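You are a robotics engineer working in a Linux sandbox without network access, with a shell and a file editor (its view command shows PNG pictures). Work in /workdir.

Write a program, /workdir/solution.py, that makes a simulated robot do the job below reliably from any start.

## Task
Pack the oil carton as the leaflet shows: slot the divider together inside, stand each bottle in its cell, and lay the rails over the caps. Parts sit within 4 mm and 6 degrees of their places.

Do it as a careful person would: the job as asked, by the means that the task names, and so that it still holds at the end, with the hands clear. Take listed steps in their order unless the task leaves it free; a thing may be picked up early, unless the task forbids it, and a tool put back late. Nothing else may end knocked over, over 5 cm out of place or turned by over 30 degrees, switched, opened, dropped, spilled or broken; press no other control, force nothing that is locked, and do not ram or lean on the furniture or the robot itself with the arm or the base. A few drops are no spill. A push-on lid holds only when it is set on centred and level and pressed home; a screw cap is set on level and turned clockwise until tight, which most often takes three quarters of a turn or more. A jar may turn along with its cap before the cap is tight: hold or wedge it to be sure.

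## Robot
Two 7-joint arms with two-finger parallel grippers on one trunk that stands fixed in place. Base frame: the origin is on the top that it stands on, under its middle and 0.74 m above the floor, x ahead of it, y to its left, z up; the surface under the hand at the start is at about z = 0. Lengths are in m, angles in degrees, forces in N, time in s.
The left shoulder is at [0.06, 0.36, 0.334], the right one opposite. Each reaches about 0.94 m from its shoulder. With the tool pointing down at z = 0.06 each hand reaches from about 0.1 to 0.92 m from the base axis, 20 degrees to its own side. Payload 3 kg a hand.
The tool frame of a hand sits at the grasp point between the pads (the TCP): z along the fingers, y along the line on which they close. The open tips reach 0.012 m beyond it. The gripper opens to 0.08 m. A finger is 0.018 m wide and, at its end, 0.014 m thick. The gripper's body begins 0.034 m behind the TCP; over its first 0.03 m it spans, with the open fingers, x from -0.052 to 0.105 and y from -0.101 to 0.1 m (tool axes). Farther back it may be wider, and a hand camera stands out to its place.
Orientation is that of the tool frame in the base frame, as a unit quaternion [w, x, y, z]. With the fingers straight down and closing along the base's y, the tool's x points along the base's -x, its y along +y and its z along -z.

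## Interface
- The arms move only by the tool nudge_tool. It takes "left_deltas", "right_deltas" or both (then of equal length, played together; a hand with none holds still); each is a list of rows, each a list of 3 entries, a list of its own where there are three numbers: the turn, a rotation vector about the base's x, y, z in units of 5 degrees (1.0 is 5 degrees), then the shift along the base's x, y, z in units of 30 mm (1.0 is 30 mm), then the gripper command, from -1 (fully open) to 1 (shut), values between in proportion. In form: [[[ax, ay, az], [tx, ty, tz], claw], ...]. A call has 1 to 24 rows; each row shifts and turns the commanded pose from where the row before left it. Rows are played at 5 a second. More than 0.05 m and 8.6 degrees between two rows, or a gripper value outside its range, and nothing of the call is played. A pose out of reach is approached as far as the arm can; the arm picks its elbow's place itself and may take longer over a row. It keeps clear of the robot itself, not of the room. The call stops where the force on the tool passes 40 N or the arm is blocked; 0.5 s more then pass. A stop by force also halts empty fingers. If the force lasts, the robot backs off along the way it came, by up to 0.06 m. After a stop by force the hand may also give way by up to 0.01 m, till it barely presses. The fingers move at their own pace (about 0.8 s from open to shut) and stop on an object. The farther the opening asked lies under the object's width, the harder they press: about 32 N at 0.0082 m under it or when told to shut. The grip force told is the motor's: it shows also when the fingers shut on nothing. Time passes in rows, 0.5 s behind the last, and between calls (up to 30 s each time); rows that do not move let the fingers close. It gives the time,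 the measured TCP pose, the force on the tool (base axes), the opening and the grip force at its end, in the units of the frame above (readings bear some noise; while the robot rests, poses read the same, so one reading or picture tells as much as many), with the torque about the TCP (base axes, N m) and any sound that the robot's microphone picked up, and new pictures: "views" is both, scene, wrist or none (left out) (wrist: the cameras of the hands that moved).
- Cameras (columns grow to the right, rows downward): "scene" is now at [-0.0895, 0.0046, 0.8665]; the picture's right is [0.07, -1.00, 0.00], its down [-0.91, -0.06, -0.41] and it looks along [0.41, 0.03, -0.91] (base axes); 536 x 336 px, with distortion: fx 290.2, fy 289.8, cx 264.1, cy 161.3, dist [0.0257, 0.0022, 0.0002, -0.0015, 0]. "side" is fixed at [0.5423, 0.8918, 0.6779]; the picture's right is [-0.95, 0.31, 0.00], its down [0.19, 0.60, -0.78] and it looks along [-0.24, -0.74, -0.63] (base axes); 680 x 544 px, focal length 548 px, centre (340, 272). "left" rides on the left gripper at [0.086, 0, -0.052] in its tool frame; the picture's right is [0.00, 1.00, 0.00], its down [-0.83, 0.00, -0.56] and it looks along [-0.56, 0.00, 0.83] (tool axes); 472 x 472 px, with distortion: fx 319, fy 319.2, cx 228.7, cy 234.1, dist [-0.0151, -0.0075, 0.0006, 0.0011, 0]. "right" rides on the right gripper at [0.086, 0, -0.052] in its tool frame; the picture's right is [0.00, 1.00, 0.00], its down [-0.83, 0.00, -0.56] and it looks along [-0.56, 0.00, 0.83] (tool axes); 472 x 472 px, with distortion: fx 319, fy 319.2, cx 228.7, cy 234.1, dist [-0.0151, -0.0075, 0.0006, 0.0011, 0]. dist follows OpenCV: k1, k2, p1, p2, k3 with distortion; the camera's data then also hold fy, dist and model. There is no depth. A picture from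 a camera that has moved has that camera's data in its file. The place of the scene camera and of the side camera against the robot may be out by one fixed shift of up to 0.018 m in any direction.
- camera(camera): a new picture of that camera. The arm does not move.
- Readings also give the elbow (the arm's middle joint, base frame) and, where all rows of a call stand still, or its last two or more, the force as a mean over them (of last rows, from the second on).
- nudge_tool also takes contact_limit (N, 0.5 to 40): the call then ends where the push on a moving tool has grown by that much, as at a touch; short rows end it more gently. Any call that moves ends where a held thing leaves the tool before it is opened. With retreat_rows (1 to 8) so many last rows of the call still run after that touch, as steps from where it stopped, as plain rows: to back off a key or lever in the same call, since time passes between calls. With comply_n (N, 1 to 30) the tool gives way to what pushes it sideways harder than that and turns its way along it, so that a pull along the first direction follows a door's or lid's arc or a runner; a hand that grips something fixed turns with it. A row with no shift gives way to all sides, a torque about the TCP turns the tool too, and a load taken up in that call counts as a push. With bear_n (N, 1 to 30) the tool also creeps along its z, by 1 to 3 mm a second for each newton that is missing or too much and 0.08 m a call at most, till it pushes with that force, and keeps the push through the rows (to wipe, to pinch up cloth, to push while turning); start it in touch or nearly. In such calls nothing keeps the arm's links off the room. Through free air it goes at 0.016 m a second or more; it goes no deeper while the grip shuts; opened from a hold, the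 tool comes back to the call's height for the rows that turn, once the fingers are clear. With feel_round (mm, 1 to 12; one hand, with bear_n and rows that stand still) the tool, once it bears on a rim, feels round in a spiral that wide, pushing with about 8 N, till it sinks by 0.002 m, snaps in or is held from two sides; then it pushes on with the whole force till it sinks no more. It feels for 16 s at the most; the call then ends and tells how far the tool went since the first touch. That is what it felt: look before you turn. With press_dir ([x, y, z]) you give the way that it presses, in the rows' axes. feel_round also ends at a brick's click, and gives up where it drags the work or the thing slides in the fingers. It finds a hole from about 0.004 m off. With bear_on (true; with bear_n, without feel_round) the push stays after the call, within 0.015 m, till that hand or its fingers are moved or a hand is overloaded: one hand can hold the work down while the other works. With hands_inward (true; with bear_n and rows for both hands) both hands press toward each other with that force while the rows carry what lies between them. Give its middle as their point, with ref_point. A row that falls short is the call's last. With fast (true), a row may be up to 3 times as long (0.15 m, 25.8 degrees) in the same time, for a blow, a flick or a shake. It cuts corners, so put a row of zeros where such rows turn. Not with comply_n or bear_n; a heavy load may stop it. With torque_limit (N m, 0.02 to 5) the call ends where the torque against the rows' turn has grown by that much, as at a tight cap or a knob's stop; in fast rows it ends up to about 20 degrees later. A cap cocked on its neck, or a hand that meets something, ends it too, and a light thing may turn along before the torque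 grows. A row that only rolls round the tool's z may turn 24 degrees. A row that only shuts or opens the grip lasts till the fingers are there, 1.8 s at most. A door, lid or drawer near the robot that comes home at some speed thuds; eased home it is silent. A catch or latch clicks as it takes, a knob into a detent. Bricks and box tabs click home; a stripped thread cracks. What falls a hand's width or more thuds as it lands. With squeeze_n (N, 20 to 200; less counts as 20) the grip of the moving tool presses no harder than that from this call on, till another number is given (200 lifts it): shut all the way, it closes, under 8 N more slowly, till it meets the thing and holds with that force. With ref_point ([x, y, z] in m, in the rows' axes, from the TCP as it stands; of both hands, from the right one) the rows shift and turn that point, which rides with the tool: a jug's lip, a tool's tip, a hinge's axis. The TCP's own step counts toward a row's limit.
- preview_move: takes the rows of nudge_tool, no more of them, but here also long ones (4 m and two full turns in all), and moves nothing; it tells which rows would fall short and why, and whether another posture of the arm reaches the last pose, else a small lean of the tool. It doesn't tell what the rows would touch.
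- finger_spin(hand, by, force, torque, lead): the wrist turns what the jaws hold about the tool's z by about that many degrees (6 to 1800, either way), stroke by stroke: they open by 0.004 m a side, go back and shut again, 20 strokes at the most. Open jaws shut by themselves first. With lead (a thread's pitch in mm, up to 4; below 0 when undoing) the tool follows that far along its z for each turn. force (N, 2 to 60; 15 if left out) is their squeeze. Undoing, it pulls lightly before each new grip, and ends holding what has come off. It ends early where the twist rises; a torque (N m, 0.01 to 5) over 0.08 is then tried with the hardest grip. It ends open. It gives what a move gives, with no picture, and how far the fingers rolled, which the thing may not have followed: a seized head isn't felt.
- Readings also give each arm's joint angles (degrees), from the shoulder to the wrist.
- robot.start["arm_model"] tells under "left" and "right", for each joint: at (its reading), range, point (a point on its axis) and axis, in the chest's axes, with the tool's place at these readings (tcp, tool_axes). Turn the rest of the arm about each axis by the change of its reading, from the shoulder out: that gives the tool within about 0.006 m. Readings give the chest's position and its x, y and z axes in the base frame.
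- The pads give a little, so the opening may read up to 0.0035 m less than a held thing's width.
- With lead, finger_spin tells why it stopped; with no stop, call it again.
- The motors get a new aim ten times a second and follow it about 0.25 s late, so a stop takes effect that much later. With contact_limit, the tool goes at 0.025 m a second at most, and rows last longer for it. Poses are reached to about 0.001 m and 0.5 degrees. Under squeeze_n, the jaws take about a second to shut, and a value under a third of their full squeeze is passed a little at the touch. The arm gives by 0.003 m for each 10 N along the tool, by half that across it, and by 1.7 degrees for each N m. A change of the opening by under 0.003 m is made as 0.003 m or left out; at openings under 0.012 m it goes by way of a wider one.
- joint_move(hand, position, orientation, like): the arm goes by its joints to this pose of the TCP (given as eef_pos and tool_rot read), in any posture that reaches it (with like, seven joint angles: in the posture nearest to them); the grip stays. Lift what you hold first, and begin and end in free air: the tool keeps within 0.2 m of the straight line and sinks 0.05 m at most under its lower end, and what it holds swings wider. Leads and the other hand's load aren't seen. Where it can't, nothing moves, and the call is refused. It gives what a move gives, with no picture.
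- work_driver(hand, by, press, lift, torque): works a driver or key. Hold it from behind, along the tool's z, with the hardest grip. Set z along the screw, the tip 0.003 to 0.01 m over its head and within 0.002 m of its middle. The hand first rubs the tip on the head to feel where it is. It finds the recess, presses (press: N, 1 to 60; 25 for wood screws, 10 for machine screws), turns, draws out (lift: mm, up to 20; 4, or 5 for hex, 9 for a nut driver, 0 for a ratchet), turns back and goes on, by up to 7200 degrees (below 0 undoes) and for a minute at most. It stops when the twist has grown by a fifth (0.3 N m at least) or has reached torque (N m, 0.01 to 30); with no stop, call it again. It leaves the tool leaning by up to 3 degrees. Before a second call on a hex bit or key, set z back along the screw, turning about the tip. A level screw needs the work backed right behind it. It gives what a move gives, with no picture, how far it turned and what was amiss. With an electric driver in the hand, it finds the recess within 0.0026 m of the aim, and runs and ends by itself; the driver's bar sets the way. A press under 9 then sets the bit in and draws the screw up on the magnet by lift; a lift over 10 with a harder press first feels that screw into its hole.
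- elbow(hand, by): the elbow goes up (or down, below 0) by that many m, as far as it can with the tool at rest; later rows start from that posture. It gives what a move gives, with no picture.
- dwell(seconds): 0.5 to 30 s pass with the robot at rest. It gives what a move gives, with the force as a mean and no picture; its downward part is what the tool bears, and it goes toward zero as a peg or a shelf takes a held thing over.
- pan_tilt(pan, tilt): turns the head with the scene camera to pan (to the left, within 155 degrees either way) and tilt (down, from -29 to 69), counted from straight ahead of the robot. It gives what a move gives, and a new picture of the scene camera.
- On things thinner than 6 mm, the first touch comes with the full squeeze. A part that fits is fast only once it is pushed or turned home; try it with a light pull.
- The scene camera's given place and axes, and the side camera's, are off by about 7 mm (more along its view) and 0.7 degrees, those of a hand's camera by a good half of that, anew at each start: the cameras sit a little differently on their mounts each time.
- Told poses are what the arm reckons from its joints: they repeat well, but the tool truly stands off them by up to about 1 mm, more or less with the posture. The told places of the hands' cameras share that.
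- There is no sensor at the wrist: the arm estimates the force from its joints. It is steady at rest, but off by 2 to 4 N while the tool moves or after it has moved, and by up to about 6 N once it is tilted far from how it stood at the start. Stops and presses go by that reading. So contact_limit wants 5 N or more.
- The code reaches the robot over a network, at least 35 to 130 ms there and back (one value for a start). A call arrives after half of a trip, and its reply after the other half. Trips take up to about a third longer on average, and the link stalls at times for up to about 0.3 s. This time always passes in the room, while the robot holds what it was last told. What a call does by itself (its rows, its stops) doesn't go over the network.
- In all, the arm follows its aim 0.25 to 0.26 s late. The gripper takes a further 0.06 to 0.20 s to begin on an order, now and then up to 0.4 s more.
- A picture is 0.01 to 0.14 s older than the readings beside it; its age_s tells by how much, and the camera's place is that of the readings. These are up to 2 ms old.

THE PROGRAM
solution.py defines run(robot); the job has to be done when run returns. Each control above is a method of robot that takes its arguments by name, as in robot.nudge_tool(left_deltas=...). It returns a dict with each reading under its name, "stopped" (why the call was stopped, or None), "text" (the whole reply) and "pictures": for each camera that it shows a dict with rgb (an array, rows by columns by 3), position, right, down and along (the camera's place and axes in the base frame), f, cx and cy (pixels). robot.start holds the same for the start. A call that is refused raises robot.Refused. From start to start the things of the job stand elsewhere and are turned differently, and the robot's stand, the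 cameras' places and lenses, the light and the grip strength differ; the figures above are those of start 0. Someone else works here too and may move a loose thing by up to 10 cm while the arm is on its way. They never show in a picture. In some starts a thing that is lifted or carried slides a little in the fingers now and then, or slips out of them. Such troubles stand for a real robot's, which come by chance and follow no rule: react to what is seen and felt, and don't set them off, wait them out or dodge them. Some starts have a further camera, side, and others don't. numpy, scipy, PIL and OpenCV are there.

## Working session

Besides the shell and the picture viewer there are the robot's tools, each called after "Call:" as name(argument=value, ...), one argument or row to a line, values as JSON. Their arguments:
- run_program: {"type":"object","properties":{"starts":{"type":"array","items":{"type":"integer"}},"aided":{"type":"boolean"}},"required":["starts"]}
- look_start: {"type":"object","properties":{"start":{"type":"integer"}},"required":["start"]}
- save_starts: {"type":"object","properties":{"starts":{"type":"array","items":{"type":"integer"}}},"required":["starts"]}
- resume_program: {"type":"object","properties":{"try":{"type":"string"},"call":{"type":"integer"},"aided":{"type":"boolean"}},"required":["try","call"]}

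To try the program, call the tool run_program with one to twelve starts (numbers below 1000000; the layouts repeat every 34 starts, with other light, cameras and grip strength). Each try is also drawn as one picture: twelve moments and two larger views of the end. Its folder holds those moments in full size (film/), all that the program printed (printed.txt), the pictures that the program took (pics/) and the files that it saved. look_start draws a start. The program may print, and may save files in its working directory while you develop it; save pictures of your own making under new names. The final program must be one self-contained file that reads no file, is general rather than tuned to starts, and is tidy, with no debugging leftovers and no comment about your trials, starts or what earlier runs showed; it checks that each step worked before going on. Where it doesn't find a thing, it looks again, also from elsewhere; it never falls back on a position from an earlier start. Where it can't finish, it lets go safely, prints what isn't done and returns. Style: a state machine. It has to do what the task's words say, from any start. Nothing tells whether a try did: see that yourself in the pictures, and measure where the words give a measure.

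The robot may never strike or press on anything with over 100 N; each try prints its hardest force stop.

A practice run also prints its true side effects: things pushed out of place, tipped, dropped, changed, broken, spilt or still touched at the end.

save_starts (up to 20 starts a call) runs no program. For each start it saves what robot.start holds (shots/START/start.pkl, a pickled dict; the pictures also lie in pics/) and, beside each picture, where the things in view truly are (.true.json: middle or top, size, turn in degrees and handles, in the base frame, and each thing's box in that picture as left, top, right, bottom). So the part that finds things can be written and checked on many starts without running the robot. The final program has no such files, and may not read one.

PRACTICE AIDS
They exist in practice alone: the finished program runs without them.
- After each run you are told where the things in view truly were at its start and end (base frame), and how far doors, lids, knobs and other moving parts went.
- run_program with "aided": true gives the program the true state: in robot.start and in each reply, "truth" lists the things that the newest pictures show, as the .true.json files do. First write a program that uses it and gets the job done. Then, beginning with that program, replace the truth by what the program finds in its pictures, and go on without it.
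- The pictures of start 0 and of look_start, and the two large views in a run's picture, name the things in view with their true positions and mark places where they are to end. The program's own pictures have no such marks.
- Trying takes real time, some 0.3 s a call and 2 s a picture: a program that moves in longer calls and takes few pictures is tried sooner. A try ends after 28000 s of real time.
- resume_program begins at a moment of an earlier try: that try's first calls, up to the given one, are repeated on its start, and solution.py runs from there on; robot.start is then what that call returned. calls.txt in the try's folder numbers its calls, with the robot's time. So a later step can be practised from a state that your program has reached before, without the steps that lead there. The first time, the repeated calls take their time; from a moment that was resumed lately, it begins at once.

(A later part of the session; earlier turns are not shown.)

```bash
cd /workdir && cat src/g_crew.py
```

```text
# ---------------------------------------------------------------- moving about

class Crew:
    """Moves the arms about the scene, one at a time, and takes pictures with them."""

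    def __init__(self, arms, scene):
        self.arms, self.scene = arms, scene

    def other(self, arm):
        return self.arms[arm is self.arms[0]]

    def space(self, arm):
        return Space(arm, self.other(arm).chain, self.other(arm).joints, self.scene.blocks())

    @staticmethod
    def carried(arm):
        points = hand_points(arm.opening)
        return points if arm.load is None else np.vstack([points, arm.load.points()])

    def travel(self, arm, joints):
        """Moves an arm to a posture by a clear way; tells whether it got there."""
        if np.abs(joints - arm.joints).max() < 1:
            return True
        way = self.space(arm).route(joints, self.carried(arm))
        if way is None or len(way) > 1: say('route', arm.name, None if way is None else len(way), arm.joints, joints)  #D
        if way is None:
            arm.barred.append(joints)
        for posture in way or ():
            start = arm.joints
            arrived = arm.swing(posture)
            if arm.stopped and not arm.lost_load():
                arm.bumps.append(arm.joints)
                arm.swing(start)
            if not arrived or arm.lost_load():
                return False
        return way is not None

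    def park(self, arm):
        if np.abs(arm.joints - arm.parked).max() > 15 and not self.travel(arm, arm.parked):
            arm.rise_to(0.36)
            self.travel(arm, arm.parked)

    def go(self, arm, joints):
        self.park(self.other(arm))
        return self.travel(arm, joints)

    def look_at(self, arm, target, distance, yaws):
        """A picture of the target from the handiest of the given directions, or None."""
        self.park(self.other(arm))
        mount = camera_mount(arm.eye.error)
        ways = list(itertools.product(yaws, (34, 25, 15, 5)))
        goals = np.array([tool_pose(target, yaw, tilt) @ pose(-mount[:3, 3] - distance * mount[:3, 2]) for yaw, tilt in ways])
        costs, joints = self.space(arm).rate((goals,), (self.carried(arm),))
        costs += travel(arm.joints, joints) + [0.08 * (34 - tilt) for _, tilt in ways]
        for i in np.argsort(costs)[:4]:
            if np.isfinite(costs[i]) and self.travel(arm, joints[i]):
                return arm.look().without(arm.load_hulls())
        return None

    def look_with(self, arms, target, distance, yaws):
        """A picture of the target by one of the arms, by choice the one on its side; or None."""
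        views = (self.look_at(arm, target, distance, yaws) for arm in sorted(arms, key=lambda arm: -arm.side * target[1]))
        return next((view for view in views if view is not None), None)


# ---------------------------------------------------------------- measuring parts close by

@dataclass
class Load:
    """A held part, its frame in the tool, and the picture and the frame from when it was gripped."""
    part: Part
    in_hand: np.ndarray
    reference: View
    gripped: np.ndarray
    shown: bool = True

    def points(self):
        return apply(self.in_hand, part_points(self.part.kind))

    def fits(self, opening):
        low, high = handling(self.part.kind).width
        return low < opening < high

    def slide_to(self, in_hand):
        """How far the part has slid, at the most, if it now has that frame in the tool."""
        return np.abs(part_hull(self.part.kind, inverse(self.gripped) @ in_hand) - part_points(self.part.kind)).max()

    def change(self, view, spread):
        """The held bottle's or rail's frame by comparing fits to the view and to the reference, and the fit's support."""
        before, _ = fit_held(self.reference, self.part.kind, self.gripped, spread)
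        now, support = fit_held(view, self.part.kind, self.in_hand, spread, search=spread is SLID)
        return now @ inverse(before) @ self.gripped, support

    def measure(self, view, keen=False):
        """Finds how the part now sits between the pads. If keen, a bottle's lean counts too."""
        kind = self.part.kind
        if kind in STRIP_LENGTH:
            found, score = track_strip(self.reference, self.gripped, view, kind, self.in_hand)
        else:
            found, score = self.change(view, SWUNG if kind == "rail" else SLID if keen else SHIFTED)
            say('shifts', self.slide_to(found) * 1000, round(score, 2))  #D
            if score < (0.85 if kind == "rail" else 0.45) or self.slide_to(found) > 0.0015:
                found, score = self.change(view, SLID)
            if self.slide_to(found) < 0.0015:
                found = self.gripped
        change = inverse(self.gripped) @ found  #D
        say('held', round(score, 2), change[:3, 3] * 1000, turn_vector(change[:3, :3]), round(view.opening * 1000, 1))  #D
        self.shown = score > 0.55
        if self.shown:
            self.in_hand = found

    def hangs_askew(self):
        """Tells whether a rail has swung or slid so far that it had better be laid down and taken anew."""
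        return self.part.kind == "rail" and (not self.shown or self.slide_to(self.in_hand) > 0.025)


def sight(view, part, close=True):
    """The part's frame as the view shows it near where it is expected, or None."""
    if part.kind in COLOURS:
        frame, score = fit_bottle(view, part.kind, part.frame)
    elif part.kind == "rail":
        frame, score = fit_rail(view, part.frame, LYING)
        if score < 0.75 and part.slot is not None:
            frame, score = max((frame, score + 0.1), fit_rail(view, part.frame, PERCHED), key=lambda item: item[1])
    elif part.slot is None:
        frame, score = fit_strip(view, part.kind, part.frame, (0.003 if close else 0.011, 0.005, 0, 0, 1.5))
    else:
        frame, score = fit_strip(view, part.kind, part.frame, (0.002, 0.002, 0.004, 2, 0))
        if score < 0.7:
            frame, score = fit_strip(view, part.kind, shifted(part.frame, 0.02 * UP), (0.006, 0.003, 0.04, 16, 0))
    change = inverse(part.frame) @ frame  #D
    say('sight', part.kind, round(score, 2), change[:3, 3] * 1000, turn_vector(change[:3, :3]))  #D
    return frame if score > 0.55 else None


def is_seated(kind, frame, seat, within=0.003):
    """Tells whether a part at the frame sits in its seat, either way round."""
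    error = inverse(seat) @ frame
    if error[0, 0] < 0:
        error = error @ spot_pose((0, 0, 180))
    if kind in COLOURS:
        return np.linalg.norm(error[:2, 3]) < within
    rise = (part_hull(kind, error) - part_points(kind))[:, 2].max()
    if kind in STRIP_LENGTH:
        return rise < 0.003 and np.linalg.norm(error[:2, 3]) < within + 0.001
    return rise < 0.005 and np.linalg.norm(error[:2, 3]) < within and abs(pose_spot(error)[2]) < 2


def shows_in_place(view, part):
    """Tells whether the view shows a good part of a packed bottle's or rail's top, and that where it was put."""
    top = ring(CAP_RADIUS, BOTTLE_HEIGHT) if part.kind in COLOURS else rail_outline(RAIL[1])[0]
    frame = sight(view, part) if view.sees(apply(part.frame, top)).mean() > 0.3 else None
    return frame is not None and is_seated(part.kind, frame, part.frame)


# ---------------------------------------------------------------- ways into the carton

def strip_entry(kind):
    """Frames of a strip over its seat: one corner dips into its groove first, then the other."""
    half, rim = STRIP_LENGTH[kind] / 2, CARTON[2] - CARTON_FLOOR

    def leaning(outward, height, rise):
        return pose((-half - outward, 0, rim + height), turn([0, -np.degrees(rise / half / 2), 0])) @ pose((half, 0, 0))

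    dipped, touching, level = leaning(-0.0017, -0.003, 0.007), leaning(0.001, -0.003, 0.007), leaning(0.001, -0.003, 0)
    return [leaning(-0.0017, 0.006, 0.007), dipped, dipped, touching, touching, level, level,
            leaning(0.0003, -0.005, 0), leaning(0.0002, -0.014, 0)]


def rail_entry(side):
    """Frames of a rail over its seat: one wall dips beside the caps and lines them up, then the other follows."""
    wall, caps = side * (RAIL[1] / 2 - RAIL_WALL), RAIL[2] - RAIL_WALL

    def leaning(outward, height, roll):
        return pose((0, wall + side * outward, caps + height), turn([-side * roll, 0, 0])) @ pose((0, -wall, 0))

    dipped, touching, level = leaning(0.003, -0.003, 12), leaning(-0.001, -0.003, 12), leaning(-0.001, -0.003, 0)
    return [leaning(0.003, 0.006, 12), dipped, dipped, touching, touching, level, level, leaning(0, -0.007, 0)]


def entry(kind, attempt):
    """Frames, relative to the seat, through which a part goes in. The first is still clear of everything."""
    if kind in COLOURS:
        return [pose((0, 0, 0.1))]
    return rail_entry(1 if attempt % 2 else -1) if kind == "rail" else strip_entry(kind)
```

```bash
cd /workdir && cat src/h_job.py
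```

```text
# ---------------------------------------------------------------- the job

class State(Enum):
    WAKE = auto()
    SURVEY = auto()
    CALIBRATE = auto()
    LOCATE = auto()
    SEARCH = auto()
    CHOOSE = auto()
    APPROACH = auto()
    GRASP = auto()
    CARRY = auto()
    INSERT = auto()
    PUT_BACK = auto()
    SET_DOWN = auto()
    VERIFY = auto()
    INSPECT = auto()
    LOST = auto()
    FINISH = auto()
    STOP = auto()


SURVEY_POINTS = ((0.33, 0.55), (0.42, 0.27), (0.25, 0.02))
SURVEY_YAWS = (0, 0, 30, -30, 60, -60, 15, -15)
MOST_TRIES = 12
MOST_ATTEMPTS = 6
TOUCH = 10


class Job:
    def __init__(self, robot):
        self.arms = [Arm(robot, name) for name in HANDS]
        self.scene = Scene()
        self.crew = Crew(self.arms, self.scene)
        self.planner = Planner(self.arms, self.scene)
        self.move = None
        self.overview = []
        self.calibrated = self.overlooked = self.inspected = self.searched = False
        self.surveys = 0

    def run(self):
        state = State.WAKE
        while state is not State.STOP:
            if any(arm.lost_load() for arm in self.arms):
                state = State.LOST
            say('--', state.name)  #D
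            state = getattr(self, state.name.lower())()

    # -------- states that find things

    def wake(self):
        for arm in self.arms:
            x, y, z = arm.tool[:3, 3]
            arm.slide(pose((min(x, max(x - 0.06, 0.5)), y, max(z, 0.4)), arm.tool[:3, :3]), step=0.04, opening=FULL_OPENING)
        return State.SURVEY

    def survey(self):
        """Takes pictures of the whole table, from other sides each time that it has not led to a packed part."""
        if self.surveys == len(SURVEY_YAWS):
            return State.PUT_BACK if any(arm.load for arm in self.arms) else State.FINISH
        yaws = SURVEY_YAWS[self.surveys] + np.array((0, -15, 15, -30, 30) if self.surveys else (0,))
        self.surveys += 1
        self.overview, self.searched = [], False
        for arm in self.arms[::-1]:
            views = [self.crew.look_at(arm, (x, arm.side * y, 0), 0.55, yaws) for x, y in SURVEY_POINTS[::-arm.side]]
            views = [view for view in views if view is not None]
            if views and not self.calibrated:
                middle = min(views, key=lambda view: abs(view.camera[1, 3]))
                arm.eye.white = np.median(middle.raw[100:320].reshape(-1, 3), axis=0)
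                calibrate_on_pads(arm.eye, views)
            self.overview += views
        if not self.overview:
            return State.SURVEY
        scene, carton = self.scene, find_carton(self.overview, Plan(*TABLE, 0.005))
        if scene.leaflet is None:
            leaflet = find_leaflet(self.overview)
            say('leaflet', leaflet.x * MM, round(leaflet.support, 2))  #D
            if leaflet.support < 0.85 - 0.05 * self.surveys:
                return State.SURVEY
            scene.leaflet, scene.wall = leaflet.x, find_wall(self.overview, leaflet.x)
        say('find_carton', None if carton is None else (carton.x * MM, round(carton.support, 2)))  #D
        if carton is None or carton.support < 0.45:
            return State.SURVEY
        scene.move_carton(carton.x)
        return State.LOCATE if self.calibrated else State.CALIBRATE

    def calibrate(self):
        scene = self.scene
        for arm in self.arms[::-1]:
            views = [self.crew.look_at(arm, (*scene.carton[:2], 0.03), 0.3, -arm.side * np.arange(first, first + 61, 20))
                     for first in (110, -20)]
            views = [view for view in views if view is not None]
            views += [view for view in self.overview if view.eye is arm.eye and view.sees(scene.carton_hull()).all()]
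            fit = calibrate_on_carton(arm.eye, views, scene.carton) if views else None
            if fit: say('calib', arm.name, len(views), fit.x[:3] * 1000, fit.x[3:6], fit.x[6:9] * MM, round(fit.support, 2))  #D
            if fit is None or fit.support < 0.6:
                return State.SURVEY
            scene.carton = fit.x[6:9]
        self.calibrated = True
        return State.LOCATE

    def locate(self):
        """Finds the loose parts in the survey's pictures."""
        scene, views = self.scene, self.overview
        known = [scene.carton_hull()] + scene.packed_hulls()
        bottles = find_fallen(views, Plan(*TABLE, 0.004))
        fallen = [part_hull(*bottle) for bottle in bottles]
        bottles += find_bottles([view.without(fallen) for view in views], Plan(*TABLE, 0.002))
        parts = [Part(colour, frame) for colour, frame in bottles if not scene.in_carton(frame)]
        parts += [Part("rail", frame) for frame in find_rails(views, Plan(*TABLE, 0.003), known) if not scene.in_rack(frame)]
        for part, old in itertools.product(parts, scene.loose):
            if part.kind == old.kind and np.linalg.norm(part.frame[:3, 3] - old.frame[:3, 3]) < 0.02:
                part.failures, part.set_aside = old.failures, old.set_aside
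        scene.loose = parts + [part for part in scene.loose if part.slot is not None]
        if scene.racked and not self.locate_rack(known + [part_hull(part.kind, part.frame) for part in parts]):
            return State.SURVEY
        scene.loose += [Part(RACK_ORDER[i], rack_frame(scene.rack, i), i) for i in scene.racked]
        say('survey', scene.carton * MM, scene.rack * MM, scene.leaflet, scene.wall, ''.join(sorted(p.kind[0] for p in scene.loose)))  #D
        keep('scene', scene)  #D
        return State.CARRY if any(arm.load for arm in self.arms) else State.CHOOSE

    def locate_rack(self, known):
        scene = self.scene
        untouched = len(scene.racked) == len(RACK_ORDER)
        spot = find_rack(self.overview, Plan(*TABLE, 0.005), known) if untouched else scene.rack
        for distance, reach, turn_reach in ((0.27, 0.04, 14), (0.36, 0.12, 35)) if spot is not None else ():
            view = self.crew.look_with(self.arms, (*spot[:2], 0.05), distance, range(0, 360, 15))
            if view is not None:
                found, score = fit_rack(view.without(known), spot, scene.racked, reach, turn_reach)
                say('rack', found * MM, score)  #D
                if score > 0.5:
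                    scene.rack = found
                    return True
        return False

    def search(self):
        """Looks into the carton for a part that is missing from the table."""
        scene, slot = self.scene, self.scene.next_slot()
        view = self.overlook(self.arms)
        if view is None:
            return State.SURVEY
        self.searched = True
        if slot.kind not in COLOURS:
            self.check(view, Part(slot.kind, scene.frame_of(slot), slot=slot))
            return State.CHOOSE
        for colour, frame in find_bottles([view], Plan.around(scene.carton, 0.13, 0.002), CARTON_FLOOR):
            cell = scene.cell_at(frame)
            say('search', colour, None if cell is None else (cell.kind, cell.filled))  #D
            if colour != slot.kind or cell is None or cell.filled:
                continue
            if cell.kind == colour:
                self.check(view, Part(colour, scene.frame_of(cell), slot=cell))
            else:
                scene.loose.append(Part(colour, frame, slot=slot))
        return State.CHOOSE

    def confirm_carton(self, arm, view):
        """Trims the carton's spot by a close view; tells whether that view leaves no doubt of it."""
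        scene, view = self.scene, view.without(arm.load_hulls())
        rim = view.without(scene.packed_hulls())
        near = fit_carton([rim], scene.carton, (3, 2, 2), (0.0007, 0.0007, 0.4))
        far = fit_carton([rim], scene.carton, (16, 10, 5, 3, 2))
        if self.overlooked:
            agrees = near.support > 0.5
        else:
            agrees = near.support > max(0.7, far.support - 0.04) and far.sigma[:2].max() < 0.001
        say('carton', agrees, (near.x - scene.carton) * MM, round(near.support, 2), (far.x - scene.carton) * MM, round(far.support, 2), far.sigma * MM)  #D
        if agrees:
            scene.carton = near.x
        elif self.move.part.kind == "rail":
            agrees = any(shows_in_place(view, part) for part in scene.top_layer())
        return agrees

    def overlook(self, arms):
        """Finds the carton anew from straight above it; gives that view, or None."""
        scene = self.scene
        view = self.crew.look_with(arms, (*scene.carton[:2], CARTON[2]), 0.26, scene.carton[2] + np.arange(0, 360, 30))
        if view is None:
            return None
        known, rough = scene.carton, find_carton([view], Plan.around(scene.carton, 0.3, 0.005))
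        for start in [known] + ([rough.x] if rough else []):
            scene.move_carton(start)
            fit = fit_carton([view.without(scene.packed_hulls())], scene.carton, (6, 3, 2, 2))
            say('overlook', (fit.x - known) * MM, round(fit.support, 2), fit.sigma * MM)  #D
            if fit.support > 0.72 and fit.sigma[:2].max() < 0.001:
                scene.carton = fit.x
            elif not any(shows_in_place(view, part) for part in scene.top_layer()):
                continue
            self.overlooked = True
            return view
        scene.carton = known
        return None

    # -------- states that fetch one part

    def choose(self):
        scene, slot = self.scene, self.scene.next_slot()
        if not self.inspected and (slot is None or slot.kind == "rail" and not scene.packed(("rail",))):
            return State.INSPECT
        if slot is None or slot.tries == MOST_TRIES:
            return State.FINISH
        if scene.misses(slot.kind) and not self.searched:
            return State.SEARCH
        parts = ([part for part in scene.loose if part.slot is slot]
                 or [part for part in scene.loose if part.kind == slot.kind and part.slot is None])
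        self.move = self.planner.plan(slot, parts) if parts else None
        if self.move is None:
            say('NO PLAN', slot.kind, len(parts))  #D
            if parts and parts[0].slot is slot and is_seated(slot.kind, parts[0].frame, scene.frame_of(slot), 0.0055):
                print(f"A part ({slot.kind}) sits a little off its place and can't be taken again.")
                scene.settle(parts[0])
                return State.CHOOSE
            return State.SURVEY
        m = self.move; say('plan', m.part.kind, m.arm.name, round(m.cost, 1), 'hold', m.pick.hold, m.part.frame[:2, 3] * 1000, m.pick.joints.round(), 'slot' if m.slot else m.goal[:2, 3])  #D
        slot.tries, self.overlooked = slot.tries + 1, False
        return State.APPROACH

    def approach(self):
        """Goes over the part and down to it, measuring it on the way."""
        arm, part, pick = self.move.arm, self.move.part, self.move.pick
        grip = inverse(part.frame) @ pick.frame @ handling(part.kind).holds[pick.hold].frame
        part.failures += 1
        if not (self.crew.go(arm, pick.joints) and arm.can_slide(part.frame @ grip)):
            return State.CHOOSE
        hover = arm.tool
        for close in (False, True):
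            arrived = not close or arm.slide(shifted(part.frame @ grip, STANDOFF), opening=max(pick.opening, 0.04))
            frame = sight(arm.look(), part, close) if arrived else None
            if frame is None:
                arm.slide(hover, opening=FULL_OPENING)
                if part.slot is not None:
                    self.scene.take(part)
                return State.SURVEY
            pick.frame, part.frame = frame @ inverse(part.frame) @ pick.frame, frame
            if not close and part.slot is not None and is_seated(part.kind, frame, self.scene.frame_of(part.slot)):
                self.scene.settle(part)
                return State.CHOOSE
        return State.GRASP

    def grasp(self):
        arm, part, pick = self.move.arm, self.move.part, self.move.pick
        how = handling(part.kind)
        hold = how.holds[pick.hold].frame
        goal = pick.frame @ hold
        way_up = shifted(goal, STANDOFF), shifted(goal, pick.lift)
        arm.slide(shifted(goal, 0.025 * UP), opening=pick.opening)
        if arm.slide(goal, step=0.008, contact_limit=TOUCH):
            arm.grip(how.clasp, squeeze_n=how.squeeze)
        else:
            arm.barred.append(pick.joints)
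        say('grip', (inverse(goal) @ arm.tool)[:3, 3] * 1000, arm.opening)  #D
        if not how.width[0] < arm.opening < how.width[1]:
            arm.grip(pick.opening)
            arm.slide(*way_up)
            arm.grip(FULL_OPENING)
            return State.SURVEY
        view = arm.look()
        x, _, z = (inverse(view.tool) @ pick.frame)[:3, 3]
        in_hand = pose((x, 0, z), hold[:3, :3].T)
        arm.load = Load(part, in_hand, view, in_hand)
        self.scene.take(part)
        if arm.slide(*way_up) and part.kind == "rail":
            arm.load.measure(arm.look())
        return State.CARRY

    def carry(self):
        """Takes the held part over its goal, by choice with the camera over the carton."""
        move, arm, kind = self.move, self.move.arm, self.move.part.kind
        how = handling(kind)
        if move.slot is not None:
            move.goal = self.scene.frame_of(move.slot)
        hold = inverse(arm.load.in_hand)
        inward = (*self.scene.carton[:2], 0) - move.goal[:3, 3] if move.slot is not None else np.zeros(3)
        for swings in SWINGS:
            places = options(self.planner.space(arm), kind, move.goal, [hold], how.release, how.drops, swings)
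            places.sort(key=lambda place: place.cost + travel(arm.joints, place.joints) - 12 * inward @ place.frame[:3, 0])
            for place in places[:12:1 + len(places) // 8]:
                if self.crew.go(arm, place.joints) and arm.can_slide(shifted(place.frame, place.drop * UP) @ hold):
                    move.place = place
                    return State.SET_DOWN if move.slot is None else State.INSERT
                if arm.lost_load():
                    return State.LOST
        return State.PUT_BACK

    # -------- states that leave one part

    def insert(self):
        move, arm, load, kind = self.move, self.move.arm, self.move.arm.load, self.move.part.kind
        move.attempts += 1
        if move.attempts > MOST_ATTEMPTS:
            return State.PUT_BACK
        view = arm.look()
        still = self.load_kept_still(view)
        if load.hangs_askew() and move.slot.tries < MOST_TRIES / 2:
            return State.PUT_BACK
        if not still:
            return State.CARRY
        if not self.confirm_carton(arm, view):
            return State.CARRY if self.overlook([arm]) else State.SURVEY
        seat = self.scene.frame_of(move.slot) @ inverse(move.goal) @ move.place.frame
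        hold, hover, self.overlooked = inverse(load.in_hand), arm.tool[2, 3], False
        above, *steps = [seat @ frame @ hold for frame in entry(kind, move.attempts)]
        if (arm.slide(above) and (not steps or arm.slide(*steps, step=0.004, contact_limit=TOUCH))
                and not arm.lost_load()):
            self.lower(arm, shifted(seat, move.place.drop * UP))
        if arm.lost_load():
            return State.LOST
        if kind not in COLOURS:
            load.measure(arm.look())
        error = inverse(seat) @ arm.tool @ load.in_hand
        say('at seat', error[:3, 3] * 1000, turn_vector(error[:3, :3]))  #D
        if apply(error, part_points(kind))[:, 2].max() > part_size(kind)[2] + handling(kind).engaged:
            arm.rise_to(hover)
            return State.INSERT
        move.part.frame, move.part.slot = seat, move.slot
        self.release(arm, hover)
        return State.VERIFY

    def load_kept_still(self, view):
        """Measures the held part; tells whether the arm's planned posture still suits it."""
        load = self.move.arm.load
        planned = load.in_hand
        load.measure(view, keen=self.move.attempts in (2, 4))
        return np.abs(load.in_hand - planned).max() < 0.06

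    @staticmethod
    def lower(arm, frame):
        """Lowers the held part to the frame; after a touch it tries once more, a little more firmly."""
        for limit in (TOUCH, 1.5 * TOUCH):
            if arm.slide(frame @ inverse(arm.load.in_hand), step=0.01, contact_limit=limit) or arm.lost_load():
                break
            if (arm.tool @ arm.load.in_hand)[2, 3] - frame[2, 3] > handling(arm.load.part.kind).engaged:
                break

    @staticmethod
    def release(arm, hover):
        how, arm.load = handling(arm.load.part.kind), None
        arm.grip(how.release)
        arm.slide(shifted(arm.tool, STANDOFF))
        arm.rise_to(hover, FULL_OPENING)

    def put_back(self):
        """Gives up this grip: the part goes to a free place, or back to where it came from."""
        move, part = self.move, self.move.part
        frames = [] if part.kind in STRIP_LENGTH else [frame for frame, _ in self.planner.spare_goals(part)]
        frames += [part.frame] if part.slot is None else []
        frames = [frame for frame in frames if not any(np.allclose(frame, goal) for goal in move.tried)]
        if not frames:
            return State.FINISH
        move.slot, move.goal = None, frames[0]
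        move.tried.append(frames[0])
        return State.CARRY

    def set_down(self):
        move, arm, part = self.move, self.move.arm, self.move.part
        hover = arm.tool[2, 3]
        if not self.load_kept_still(arm.look()):
            return State.CARRY
        arm.slide(shifted(move.place.frame, 0.1 * UP) @ inverse(arm.load.in_hand))
        self.lower(arm, shifted(move.place.frame, move.place.drop * UP))
        if arm.lost_load():
            return State.LOST
        if (arm.tool @ arm.load.in_hand)[2, 3] - move.goal[2, 3] > 0.012:
            arm.rise_to(hover)
            return State.PUT_BACK
        self.release(arm, hover)
        part.frame, part.slot, part.failures, part.set_aside = move.place.frame, None, 0, True
        self.scene.leave(part)
        return State.CHOOSE

    # -------- states that check the work

    def check(self, view, part):
        """Marks the part's slot as filled if the view shows it seated; a badly seated part counts as loose."""
        seat = part.frame
        part.frame = sight(view, part)
        part.slot.filled = part.frame is not None and is_seated(part.kind, part.frame, seat)
        if part.frame is not None and not part.slot.filled:
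            say('BADLY SEATED')  #D
            self.scene.loose.append(part)
        return part.slot.filled

    def verify(self):
        arm, part = self.move.arm, self.move.part
        view, in_carton = arm.look(), inverse(spot_pose(self.scene.carton)) @ part.frame
        if not self.confirm_carton(arm, view):
            self.overlook([arm])
        part.frame = spot_pose(self.scene.carton) @ in_carton
        if self.check(view, part):
            self.surveys, self.inspected = 0, False
            arm.barred.clear()
        return State.CHOOSE if part.frame is not None else State.SURVEY

    def inspect(self):
        """Checks the top layer as a whole: the bottles before the rails go on, and the rails at the end."""
        scene = self.scene
        view = self.overlook(self.arms)
        if view is None:
            return State.SURVEY
        for part in scene.top_layer():
            if view.sees(part_hull(part.kind, part.frame)).mean() > 0.6:
                self.check(view, part)
        self.inspected = True
        return State.CHOOSE

    def lost(self):
        """The part has left the fingers: the hand goes up, and the part is looked for."""
        arm = self.move.arm
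        say('LOST', arm.load.part.kind, arm.tool[:3, 3] * 1000, arm.opening)  #D
        arm.look()  #D
        arm.load = None
        arm.rise_to(0.22)
        arm.grip(FULL_OPENING)
        arm.look()  #D
        return State.SURVEY

    def finish(self):
        for arm in self.arms:
            if arm.load is not None:
                height = apply(arm.tool, arm.load.points())[:, 2].min()
                arm.slide(shifted(arm.tool, -height * UP), step=0.01, contact_limit=TOUCH)
                self.release(arm, 0.25)
        for arm in sorted(self.arms, key=lambda arm: arm.tool[2, 3]):
            self.crew.park(arm)
        missing = [slot.kind for slot in self.scene.slots if not slot.filled]
        print("Not packed: " + ", ".join(missing) if missing else "The carton is packed.")
        return State.STOP


def run(robot):
    return dev_run(robot)  #D
    Job(robot).run()
```

```bash
cd /workdir && cat lg.sh show.py ev.py; ./lg.sh 19 198 40 70 200; ls runs/019_start198 runs/019_start198/film
```

```text
#!/bin/bash
# lg.sh RUN START V0 V1
awk -v a=$3 -v b=$4 '{v=substr($2,2)+0; if(v>=a&&v<=b) print}' runs/$(printf %03d $1)_start$2/out.txt | cut -c1-${5:-200}
# python show.py RUN START views... -> v/a.png, and the log lines of that range
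from dev import *
r,s,*I=map(int,sys.argv[1:]); V,D=load2(r,s); ims=[]
for i in I:
    im=bright(V[i].raw).copy(); cv2.putText(im,str(i),(5,20),0,0.7,(255,255,0),2); ims.append(cv2.resize(im,(400,400),interpolation=cv2.INTER_AREA))
save('a',tile(ims,3 if len(ims)!=4 else 2))
# compact event list of a run: python ev.py RUN [START...]
import sys,glob,re
for f in sorted(glob.glob('/workdir/runs/%03d_start*/out.txt'%int(sys.argv[1]))):
    s=f.split('start')[1].split('/')[0]
    if sys.argv[2:] and s not in sys.argv[2:]: continue
    out=[]; kind=''; prev=''
    for l in open(f):
        w=l.split(); tag=w[1] if len(w)>1 else ''; t=' '.join(w[2:]); e=None
        nums=[float(x) for x in re.findall(r'-?\d+\.\d*',t)]
        if t.startswith('plan'): kind=w[3]; e=('aside:'+kind) if not t.endswith('slot') else None
        elif t.startswith('held') and (nums[0]<0.7 or max(map(abs,nums[1:7]))>1.2): e='held:%s%s'%(kind,[nums[0],nums[1],nums[3],nums[5]])
        elif t.startswith('sight') and (nums[0]<0.6 or max(map(abs,nums[1:3]))>4): e='sight:%s%s'%(w[3],nums[:3])
        elif t.startswith('NOTE') and 'stopped' in t: e='stop(%s %s)'%(kind,'touch' if 'as much as was asked' in t else t[5:110])
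        elif t.startswith('route') and 'None' in t: e='noroute'
        elif t.startswith(('LOST','BADLY','NO PLAN','REFUSED','CRASH')): e=t[:70]+(' '+kind if 'BADLY' in t else '')
        elif t in ('-- SURVEY','-- PUT_BACK') and tag!='v-1': e=t[3:]
        elif t.startswith('survey') and not any('survey' in o for o in out): e='survey:'+w[-1]
        if e and e!=prev: out.append(tag+':'+e)
        if e: prev=e
    print(s,' '.join(out)[:int(1500 if not sys.argv[2:] else 5000)]); print()
#129 v40 find_carton (array([ 307.92, -181.13,   87.88]), np.float64(0.85))
#129 v40 -- LOCATE
#129 v40 fallen green [676. 780.   0.] 0.46 1 0.0
#129 v40 fallen orange [ 308. -568.   84.] 0.56 2 0.24
#129 v40 fallen orange [ 288. -668.  264.] 0.55 1 0.32
#129 v40 fallen orange [172. 260. 240.] 0.55 4 0.27
#129 v40 fallen orange [220. 348.  60.] 0.54 4 0.3
#129 v40 fallen orange [448. 196. 348.] 0.5 3 0.28
#129 v40 fallen orange [352. 220. 168.] 0.49 4 0.31
#129 v40 fallen orange [196. 304.  60.] 0.47 4 0.23
#129 v40 fallen orange [ 140. -504.   48.] 0.44 2 0.21
#129 v40 fallen orange [ 548. -608.  108.] 0.41 2 0.23
#129 v40 fallen orange [ -60. -816.  276.] 0.41 0 None
#131 v41 rack [287.  45.  -0.] 0.362
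#133 v42 rack [324.28  38.53  11.9 ] 0.0488
#133 v42 -- SURVEY
#147 v48 find_carton (array([ 307.93, -181.14,   87.88]), np.float64(0.83))
#147 v48 -- LOCATE
#147 v48 fallen orange [ 308. -568.   84.] 0.56 2 0.27
#147 v48 fallen orange [ 288. -668.  264.] 0.56 2 0.22
#147 v48 fallen orange [172. 260. 240.] 0.55 4 0.24
#147 v48 fallen orange [220. 348.  60.] 0.55 4 0.29
#147 v48 fallen orange [356. 224. 348.] 0.48 3 0.2
#147 v48 fallen orange [196. 304.  60.] 0.47 4 0.22
#147 v48 fallen orange [444. 192. 168.] 0.47 4 0.15
#149 v49 rack [325.86  41.05   9.8 ] 0.058
#151 v50 rack [383.15  54.7   26.6 ] 0.0472
#151 v50 -- SURVEY
#160 v53 NOTE joint_move {'stopped': 'stopped (left hand): the held thing left the tool; the commanded pose is now the measured one', 'heard': 'thud', 'stopped (left hand)': 'the held thing left the t
#171 v53 find_carton (array([ 307.8 , -181.72,   87.93]), np.float64(0.77))
#171 v53 -- LOST
#171 v53 LOST short [349.5 584.2 464.3] 0.0
#175 v55 -- SURVEY
#189 v61 find_carton (array([ 307.72, -181.14,   87.87]), np.float64(0.85))
#189 v61 -- LOCATE
#189 v61 fallen orange [ 288. -668.  264.] 0.56 1 0.29
#189 v61 fallen orange [ 308. -568.   84.] 0.56 2 0.29
#189 v61 fallen orange [172. 260. 240.] 0.55 4 0.26
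#189 v61 fallen orange [220. 348.  60.] 0.54 4 0.3
#189 v61 fallen orange [444. 196. 348.] 0.5 3 0.3
#189 v61 fallen orange [352. 220. 168.] 0.49 4 0.25
#189 v61 fallen orange [196. 304.  60.] 0.48 4 0.22
#189 v61 fallen orange [ 140. -504.   48.] 0.44 2 0.21
#189 v61 fallen orange [ 548. -608.  108.] 0.41 2 0.21
#189 v61 fallen orange [ 224. -476.   60.] 0.4 2 0.24
#191 v62 rack [287.  45.  -0.] 0.8808
#191 v62 survey [ 307.72 -181.14   87.87] [287.  45.  -0.] [ 0.51 -0.15 -1.71] 0.75 bbbbggggoooorrrs
#191 v62 -- CHOOSE
#191 v62 -- SEARCH
#194 v63 overlook [ 0.19 -0.28  0.06] 0.79 [0.11 0.18 0.1 ]
#194 v63 sight short -0.03 [13.52  2.62 63.23] [ -0.   -16.35  -0.  ]
#194 v63 -- CHOOSE
#194 v63 plan short left 3.3 hold 0 [287.  45.] [ 40.  -7.  11. 151.  18.  47.  37.] slot
#198 v64 sight short 0.93 [0.29 0.35 0.  ] [0.   0.   0.22]
#200 v65 sight short 0.95 [0.07 0.09 0.  ] [ 0.    0.   -0.03]
#203 v65 grip [-0.47  0.16 -0.33] 0.0025
#207 v66 -- INSERT
#208 v67 held 0.99 [-0.23  0.    0.02] [0.   0.14 0.  ] 2.5
#208 v67 carton False [-0.05  0.52  0.19] 0.69 [-0.05  0.57  0.2 ] 0.69 [0.09 0.2  0.11]
#210 v68 overlook [0.02 0.15 0.24] 0.71 [0.13 0.17 0.1 ]
#210 v68 overlook [0.02 0.15 0.24] 0.71 [0.13 0.17 0.1 ]
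#210 v68 -- SURVEY
#210 v68 route left 2 [42.4 29.4 14.1 90.8 20.4 82.3 47.4] [-39.52 -38.99 -10.67 141.14  -6.85  77.44 -26.38]
runs/019_start198:
calls.txt
dev.pkl
film
film.png
out.txt
pics
printed.txt
solution.py

runs/019_start198/film:
00_0s.png
01_23s.png
02_48s.png
03_87s.png
04_111s.png
05_137s.png
06_174s.png
07_222s.png
08_281s.png
09_398s.png
10_494s.png
11_606s.png
```

```bash
cd /workdir && ./lg.sh 19 198 24 42 220 | grep -v fallen; python show.py 19 198 33 34 41 42 49 50 53 55 68
```

```text
#79 v24 sight short 0.95 [-0.18 -0.04  0.  ] [0.   0.   0.06]
#81 v25 sight short 0.96 [0.3  0.04 0.  ] [ 0.    0.   -0.06]
#84 v25 grip [-0.66  0.7   0.24] 0.0025
#88 v26 -- INSERT
#89 v27 held 0.99 [-0.25  0.    0.09] [0.   0.16 0.  ] 2.5
#89 v27 carton True [-0.63 -0.34 -0.11] 0.85 [-0.65 -0.35 -0.12] 0.85 [0.08 0.11 0.07]
#93 v28 held 0.97 [-0.37  0.    0.12] [0.   0.26 0.  ] 2.5
#93 v28 at seat [-0.07 -0.14  0.35] [-0.12  0.1  -0.15]
#97 v29 carton True [-0.37  0.32  0.01] 0.92 [-0.38  0.34  0.01] 0.92 [0.08 0.11 0.07]
#97 v29 sight short 0.97 [ 0.44 -1.09 -0.06] [0.   0.05 0.  ]
#97 v29 -- CHOOSE
#97 v29 plan short left 3.7 hold 0 [287.   10.7] [ 41.  -3.  12. 146.  17.  47.  40.] slot
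#98 v29 route left 2 [-38.4 -39.  -11.5 141.1  -7.2  77.5 -26. ] [ 41.34  -2.67  12.15 145.99  17.29  47.01  40.44]
#102 v30 sight short 0.93 [ 0.23 -0.09  0.  ] [0.   0.   0.28]
#104 v31 sight short 0.96 [0.19 0.09 0.  ] [ 0.    0.   -0.13]
#107 v31 grip [-0.82 -0.2  -0.32] 0.0025
#111 v32 -- INSERT
#112 v33 held 0.99 [-0.09  0.    0.02] [0.   0.05 0.  ] 2.5
#112 v33 carton False [-0.03  0.28  0.1 ] 0.68 [-0.03  0.3   0.1 ] 0.68 [0.09 0.2  0.1 ]
#114 v34 overlook [ 0.29 -0.15  0.13] 0.64 [0.13 0.19 0.1 ]
#114 v34 overlook [ 0.29 -0.15  0.13] 0.64 [0.13 0.19 0.1 ]
#114 v34 -- SURVEY
#114 v34 route left 2 [42.6 29.2 13.9 90.8 20.2 82.2 47.6] [-39.52 -38.99 -10.67 141.14  -6.85  77.44 -26.38]
#129 v40 find_carton (array([ 307.92, -181.13,   87.88]), np.float64(0.85))
#129 v40 -- LOCATE
#131 v41 rack [287.  45.  -0.] 0.362
#133 v42 rack [324.28  38.53  11.9 ] 0.0488
#133 v42 -- SURVEY
```

View /workdir/v/a.png

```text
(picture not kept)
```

```bash
cd /workdir && cat src/b_view.py
```

```text
# ---------------------------------------------------------------- pictures

@dataclass
class Eye:
    """What has been learnt about one wrist camera."""
    error: np.ndarray = field(default_factory=lambda: np.zeros(6))
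    white: np.ndarray = field(default_factory=lambda: np.full(3, 64.0))


class View:
    """A wrist camera's picture together with the pose of the tool that carried it."""

    def __init__(self, picture, eye, tool, opening):
        self.raw = picture["rgb"]
        self.focal = np.array([picture["f"], picture.get("fy", picture["f"])])
        self.centre = np.array([picture["cx"], picture["cy"]])
        self.distortion = picture.get("dist", (0, 0, 0, 0, 0))
        self.eye, self.tool, self.opening = eye, tool, opening

    @cached_property
    def free(self):
        """1 at the pixels that neither the fingers nor the picture's border take up."""
        mask = np.zeros(self.raw.shape[:2], np.float32)
        mask[2:-2, 2:-2] = 1
        for side in (-1, 1):
            for part in finger_hulls(self.opening, side):
                self.hide(apply(self.tool, part), mask)
        return mask

    @property
    def camera(self):
        return self.tool @ camera_mount(self.eye.error)

    def project(self, points, camera=None):
        local = apply(inverse(self.camera if camera is None else camera), points)
        depth = np.maximum(local[..., 2], 1e-3)
        x, y = np.clip(local[..., 0] / depth, -1.6, 1.6), np.clip(local[..., 1] / depth, -1.6, 1.6)
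        k1, k2, p1, p2 = self.distortion[:4]
        r = x * x + y * y
        scale = 1 + r * (k1 + r * k2)
        bent = np.stack([x * scale + 2 * p1 * x * y + p2 * (r + 2 * x * x),
                         y * scale + 2 * p2 * x * y + p1 * (r + 2 * y * y)], -1)
        return bent * self.focal + self.centre

    def hide(self, points, mask=None):
        """Marks the pixels behind a convex body as not to be used."""
        mask = self.free if mask is None else mask
        hull = cv2.convexHull(np.round(self.project(points)).astype(np.int32))
        cv2.fillConvexPoly(mask, hull, 0)
        cv2.polylines(mask, [hull], True, 0, 7)

    def without(self, hulls):
        """The same view with the convex bodies hidden."""
        view = copy.copy(self)
        view.free = self.free.copy()
        for hull in hulls:
            view.hide(hull)
        return view

    def colours(self, blur=0.0):
        rgb = (self.raw / self.eye.white).astype(np.float32)
        return cv2.GaussianBlur(rgb, (0, 0), blur) if blur else rgb

    @cached_property
    def log_light(self):
        return np.log(self.colours(0.7).mean(-1) + 0.1)

    @cached_property
    def not_blue(self):
        """Falls from card to the table, and is flat within the card and on brighter things."""
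        return -np.clip(self.colours()[..., 2], 0.35, 0.85)

    @cached_property
    def not_table(self):
        return self.tint("card") + np.minimum(self.not_blue, -0.45)

    @cached_property
    def whiteness(self):
        return self.colours().min(-1)

    def tint(self, name):
        return self.colours() @ np.float32(TINTS[name])

    def brown(self):
        """1 where the picture has the hue of brown card, however dark."""
        r, _, b = np.moveaxis(self.colours(1.0), -1, 0)
        return np.clip(((r - b) / (r + b + 0.05) - 0.08) / 0.12, 0, 1)

    def solid(self):
        """1 where the picture shows brown card or something much darker than the table."""
        return np.maximum(self.brown(), np.clip((0.75 - self.colours(1.0).mean(-1)) / 0.25, 0, 1))

    def sees(self, points):
        return sample(self.free, self.project(points)) > 0.99


def sample(image, pixels):
    """Bilinear values of an image at pixel positions of any shape; 0 outside."""
    flat = np.float32(pixels).reshape(-1, 2)
    padded = np.zeros((len(flat) // 1024 + 1, 1024, 2), np.float32)
    padded.reshape(-1, 2)[:len(flat)] = flat
    values = cv2.remap(image, padded, None, cv2.INTER_LINEAR)
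    return values.reshape((-1,) + image.shape[2:])[:len(flat)].reshape(pixels.shape[:-1] + image.shape[2:])


def finger_hulls(opening, side):
    """Corners, in the tool frame, of the pad and the shank of one finger."""
    def slices(rows):
        return np.array([(x, side * (opening / 2 + y), z)
                         for z, inner, outer, half in rows for y in (inner, outer) for x in (-half, half)])
    return (slices([(0.0105, -0.001, 0.010, 0.0095), (-0.007, -0.001, 0.010, 0.0095)]),
            slices([(-0.005, 0.004, 0.011, 0.0095), (-0.022, 0.011, 0.024, 0.012), (-0.034, 0.011, 0.025, 0.013)]))


class Plan:
    """A level grid on which pictures are laid out as seen from straight above."""

    def __init__(self, low, high, step):
        self.low, self.step = np.array(low[:2], float), step
        self.x, self.y = np.meshgrid(np.arange(low[0], high[0], step), np.arange(low[1], high[1], step))

    @classmethod
    def around(cls, centre, reach, step):
        return cls(np.array(centre[:2]) - reach, np.array(centre[:2]) + reach, step)

    def lay(self, view, image, z):
        """The image's values where the grid, at height z, shows in the view; and where it does show."""
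        pixels = view.project(np.stack([self.x, self.y, np.full_like(self.x, z)], -1))
        return sample(image, pixels), sample(view.free, pixels) > 0.99

    def kernel(self, reach, yaw=0.0):
        """Lengthwise and crosswise coordinates of a filter kernel turned by yaw."""
        n = int(reach / self.step) + 1
        x, y = np.meshgrid(np.arange(-n, n + 1) * self.step, np.arange(-n, n + 1) * self.step)
        c, s = np.cos(np.radians(yaw)), np.sin(np.radians(yaw))
        return c * x + s * y, c * y - s * x

    @staticmethod
    def mean(values, where):
        return cv2.filter2D(np.float32(values), -1, np.float32(where / where.sum()), borderType=cv2.BORDER_CONSTANT)

    def peaks(self, score, floor, apart, most):
        """Grid indices of the highest scores over floor that lie well apart."""
        score, found = score.copy(), []
        while len(found) < most:
            at = np.unravel_index(score.argmax(), score.shape)
            if score[at] < floor:
                break
            found.append(at)
            score[np.hypot(self.x - self.x[at], self.y - self.y[at]) < apart] = -np.inf
        return found


# ---------------------------------------------------------------- fitting outlines to edges

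@dataclass
class Outline:
    """Points on a model's edges, running anticlockwise as the camera sees them.

    pixels(x, points) projects them for the parameters x. The image is higher inside than outside.
    """
    view: View
    image: np.ndarray
    points: np.ndarray
    tangents: np.ndarray
    pixels: callable
    least_step: float = 0.04
    masked: bool = True
    noise: float = 1.0
    tolerance: float = 1.0


@dataclass
class Fit:
    """support is the share of the seen points that lie on an edge, seen the share of all points that show."""
    x: np.ndarray
    sigma: np.ndarray
    support: float
    seen: float


def segments(corners, spacing, trim=0.0):
    """Points and tangents along the lines from corners[i][0] to corners[i][1]."""
    points, tangents = [], []
    for a, b in np.asarray(corners, float):
        length = np.linalg.norm(b - a)
        along = np.linspace(trim, length - trim, max(3, round(length / spacing)))[:, None]
        points.append(a + along * (b - a) / length)
        tangents.append(np.tile((b - a) / length, (len(along), 1)))
    return np.vstack(points), np.vstack(tangents)


def find_edges(outline, x, radius):
    """For each outline point, the steepest fall of the image within radius pixels along its normal."""
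    pixels = outline.pixels(x, outline.points)
    along = unit(outline.pixels(x, outline.points + 1e-4 * outline.tangents) - pixels)
    normals = np.stack([-along[:, 1], along[:, 0]], -1)
    offsets = np.arange(-radius - 2.5, radius + 2.6, 0.5)
    line = pixels[:, None] + offsets[:, None] * normals[:, None]
    profile = np.mean([sample(outline.image, line + k * along[:, None]) for k in (-2, -1, 0, 1, 2)], axis=0)
    slope = -2 * gaussian_filter1d(profile, 1.4, axis=1, order=1)[:, 4:-4]
    offsets = offsets[4:-4]
    best = (slope * (1 - 0.4 * (offsets / (radius + 0.5)) ** 2))[:, 1:-1].argmax(1) + 1
    before, peak, after = (slope[np.arange(len(best)), best + k] for k in (-1, 0, 1))
    bend = np.minimum(before - 2 * peak + after, -1e-9)
    edges = pixels + (offsets[best] + 0.5 * np.clip(0.5 * (before - after) / bend, -1, 1))[:, None] * normals
    shown = outline.view.free if outline.masked else np.ones_like(outline.image)
    ends = [edges + 2 * normals, edges - 2 * normals, pixels + 4 * normals, pixels - 4 * normals]
    seen = (sample(shown, np.array(ends)) > 0.99).all(0)
    return edges, normals, seen, seen & (peak > outline.least_step)


def fit_outlines(outlines_at, start, spread, radii):
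    """Robust fit of the parameters, which are expected within about spread of start."""
    start, spread = np.array(start, float), np.array(spread, float)
    x = start.copy()
    for radius in radii:
        outlines = list(outlines_at(x))
        edges, normals, seen, found = map(np.concatenate, zip(*(find_edges(o, x, radius) for o in outlines)))
        noise = np.concatenate([np.full(len(o.points), o.noise) for o in outlines])

        def misses(at):
            return ((np.vstack([o.pixels(at, o.points) for o in outlines]) - edges) * normals).sum(1)

        miss = misses(x)
        slopes = np.stack([misses(x + 1e-3 * step) - miss for step in np.diag(spread)], 1) / 1e-3
        move = np.zeros(len(x))
        for scale in np.geomspace(radius, max(0.4, radius / 5), 6):
            weights = found / (1 + ((miss + slopes @ move) / scale) ** 2) ** 2 / (noise * max(1, scale)) ** 2
            normal = slopes.T @ (weights[:, None] * slopes) + np.eye(len(x))
            move = -np.linalg.solve(normal, slopes.T @ (weights * miss) + (x - start) / spread)
        x = x + move * spread
    close = found & (np.abs(misses(x)) < np.concatenate([np.full(len(o.points), o.tolerance) for o in outlines]))
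    return Fit(x, np.sqrt(np.diag(np.linalg.inv(normal))) * spread, close.sum() / max(seen.sum(), 1), seen.mean())


def carton_outline(view, spot, pixels):
    """The carton's silhouette: its rim, or its foot where a wall shows from outside. Edge-on walls are left out."""
    eye = apply(inverse(spot_pose(spot)), view.camera[:3, 3])
    corners = np.array([(1, 1, 0), (-1, 1, 0), (-1, -1, 0), (1, -1, 0)]) * CARTON / 2
    for ends in np.stack([corners, np.roll(corners, -1, 0)], 1):
        middle = ends.mean(0)
        outside = (eye - middle) @ unit(middle)
        if outside < 0.001:
            yield Outline(view, view.not_blue, *segments([ends + CARTON[2] * UP], 0.005, 0.004), pixels)
        elif outside > 0.012:
            yield Outline(view, view.not_table, *segments([ends], 0.005, 0.004), pixels, noise=2.5)


def fit_carton(views, spot, radii=(8, 4, 2, 2), spread=(0.02, 0.02, 8)):
    """Fits the carton's spot, allowing for a small error in the cameras' height."""
    def outlines(x):
        return [o for view in views for o in carton_outline(
            view, x[:3], lambda at, points, v=view: v.project(apply(spot_pose(at[:3], at[3]), points)))]
    fit = fit_outlines(outlines, (*spot, 0), (*spread, 0.0004), radii)
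    return replace(fit, x=fit.x[:3], sigma=fit.sigma[:3])


def pad_outline(opening):
    """Visible edges of the two dark finger pads, in the tool frame."""
    y = opening / 2
    path = [(0.00888, y + 0.001, 0.0096), (0.00888, y + 0.00934, 0.0096), (0.00888, y + 0.00936, -0.00593),
            (0.00888, y + 0.00792, -0.00593), (-0.00768, y + 0.00792, -0.00593), (-0.00768, y, -0.00593)]
    lines = np.array([(path[i + 1], path[i]) for i in (0, 1, 3, 4)])
    return segments(np.vstack([lines, lines[:, ::-1] * (1, -1, 1)]), 0.001, trim=0.0018)


def pad_sighting(view):
    return Outline(view, -view.colours()[..., 1], *pad_outline(view.opening), masked=False, noise=2.0,
                   pixels=lambda at, points: view.project(points, camera_mount(at[:6])))


def calibrate_on_pads(eye, views):
    """Finds the camera's place on its mount from where the open pads show."""
    shifts = np.array(list(itertools.product(np.arange(-0.016, 0.017, 0.001), repeat=3)))
    score = np.zeros(len(shifts))
    drawn = camera_mount(np.zeros(6))
    for view in views:
        points, tangents = (part[::3] for part in pad_outline(view.opening))
        along = unit(view.project(points + 1e-4 * tangents, drawn) - view.project(points, drawn))
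        outward = 3.5 * np.stack([-along[:, 1], along[:, 0]], -1)
        pixels = view.project(points - shifts[:, None], drawn)
        light = np.log(view.colours(1.5)[..., 1] + 0.1)
        score += np.clip(sample(light, pixels + outward) - sample(light, pixels - outward), -0.3, 0.5).mean(1)
    start = np.r_[shifts[score.argmax()], 0, 0, 0]
    eye.error = fit_outlines(lambda x: [pad_sighting(v) for v in views], start, MOUNT_SPREAD, (6, 3, 2)).x


def calibrate_on_carton(eye, views, spot):
    """Fits the camera's mount to its pads and to the carton as seen from several poses."""
    def carton(x, i):
        def pixels(at, points):
            camera = shifted(views[i].tool @ camera_mount(at[:6]), at[9 + 3 * i:12 + 3 * i])
            return views[i].project(apply(spot_pose(at[6:9]), points), camera)
        return carton_outline(views[i], x[6:9], pixels)

    start = np.r_[eye.error, fit_carton(views, spot, (12, 8, 5)).x, np.zeros(3 * len(views))]
    spread = MOUNT_SPREAD + (0.02, 0.02, 5) + (0.0003,) * 3 * len(views)
    fit = fit_outlines(lambda x: [o for i, v in enumerate(views) for o in [pad_sighting(v), *carton(x, i)]],
                       start, spread, (8, 5, 3, 2, 2))
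    eye.error = fit.x[:6]
    return fit
```

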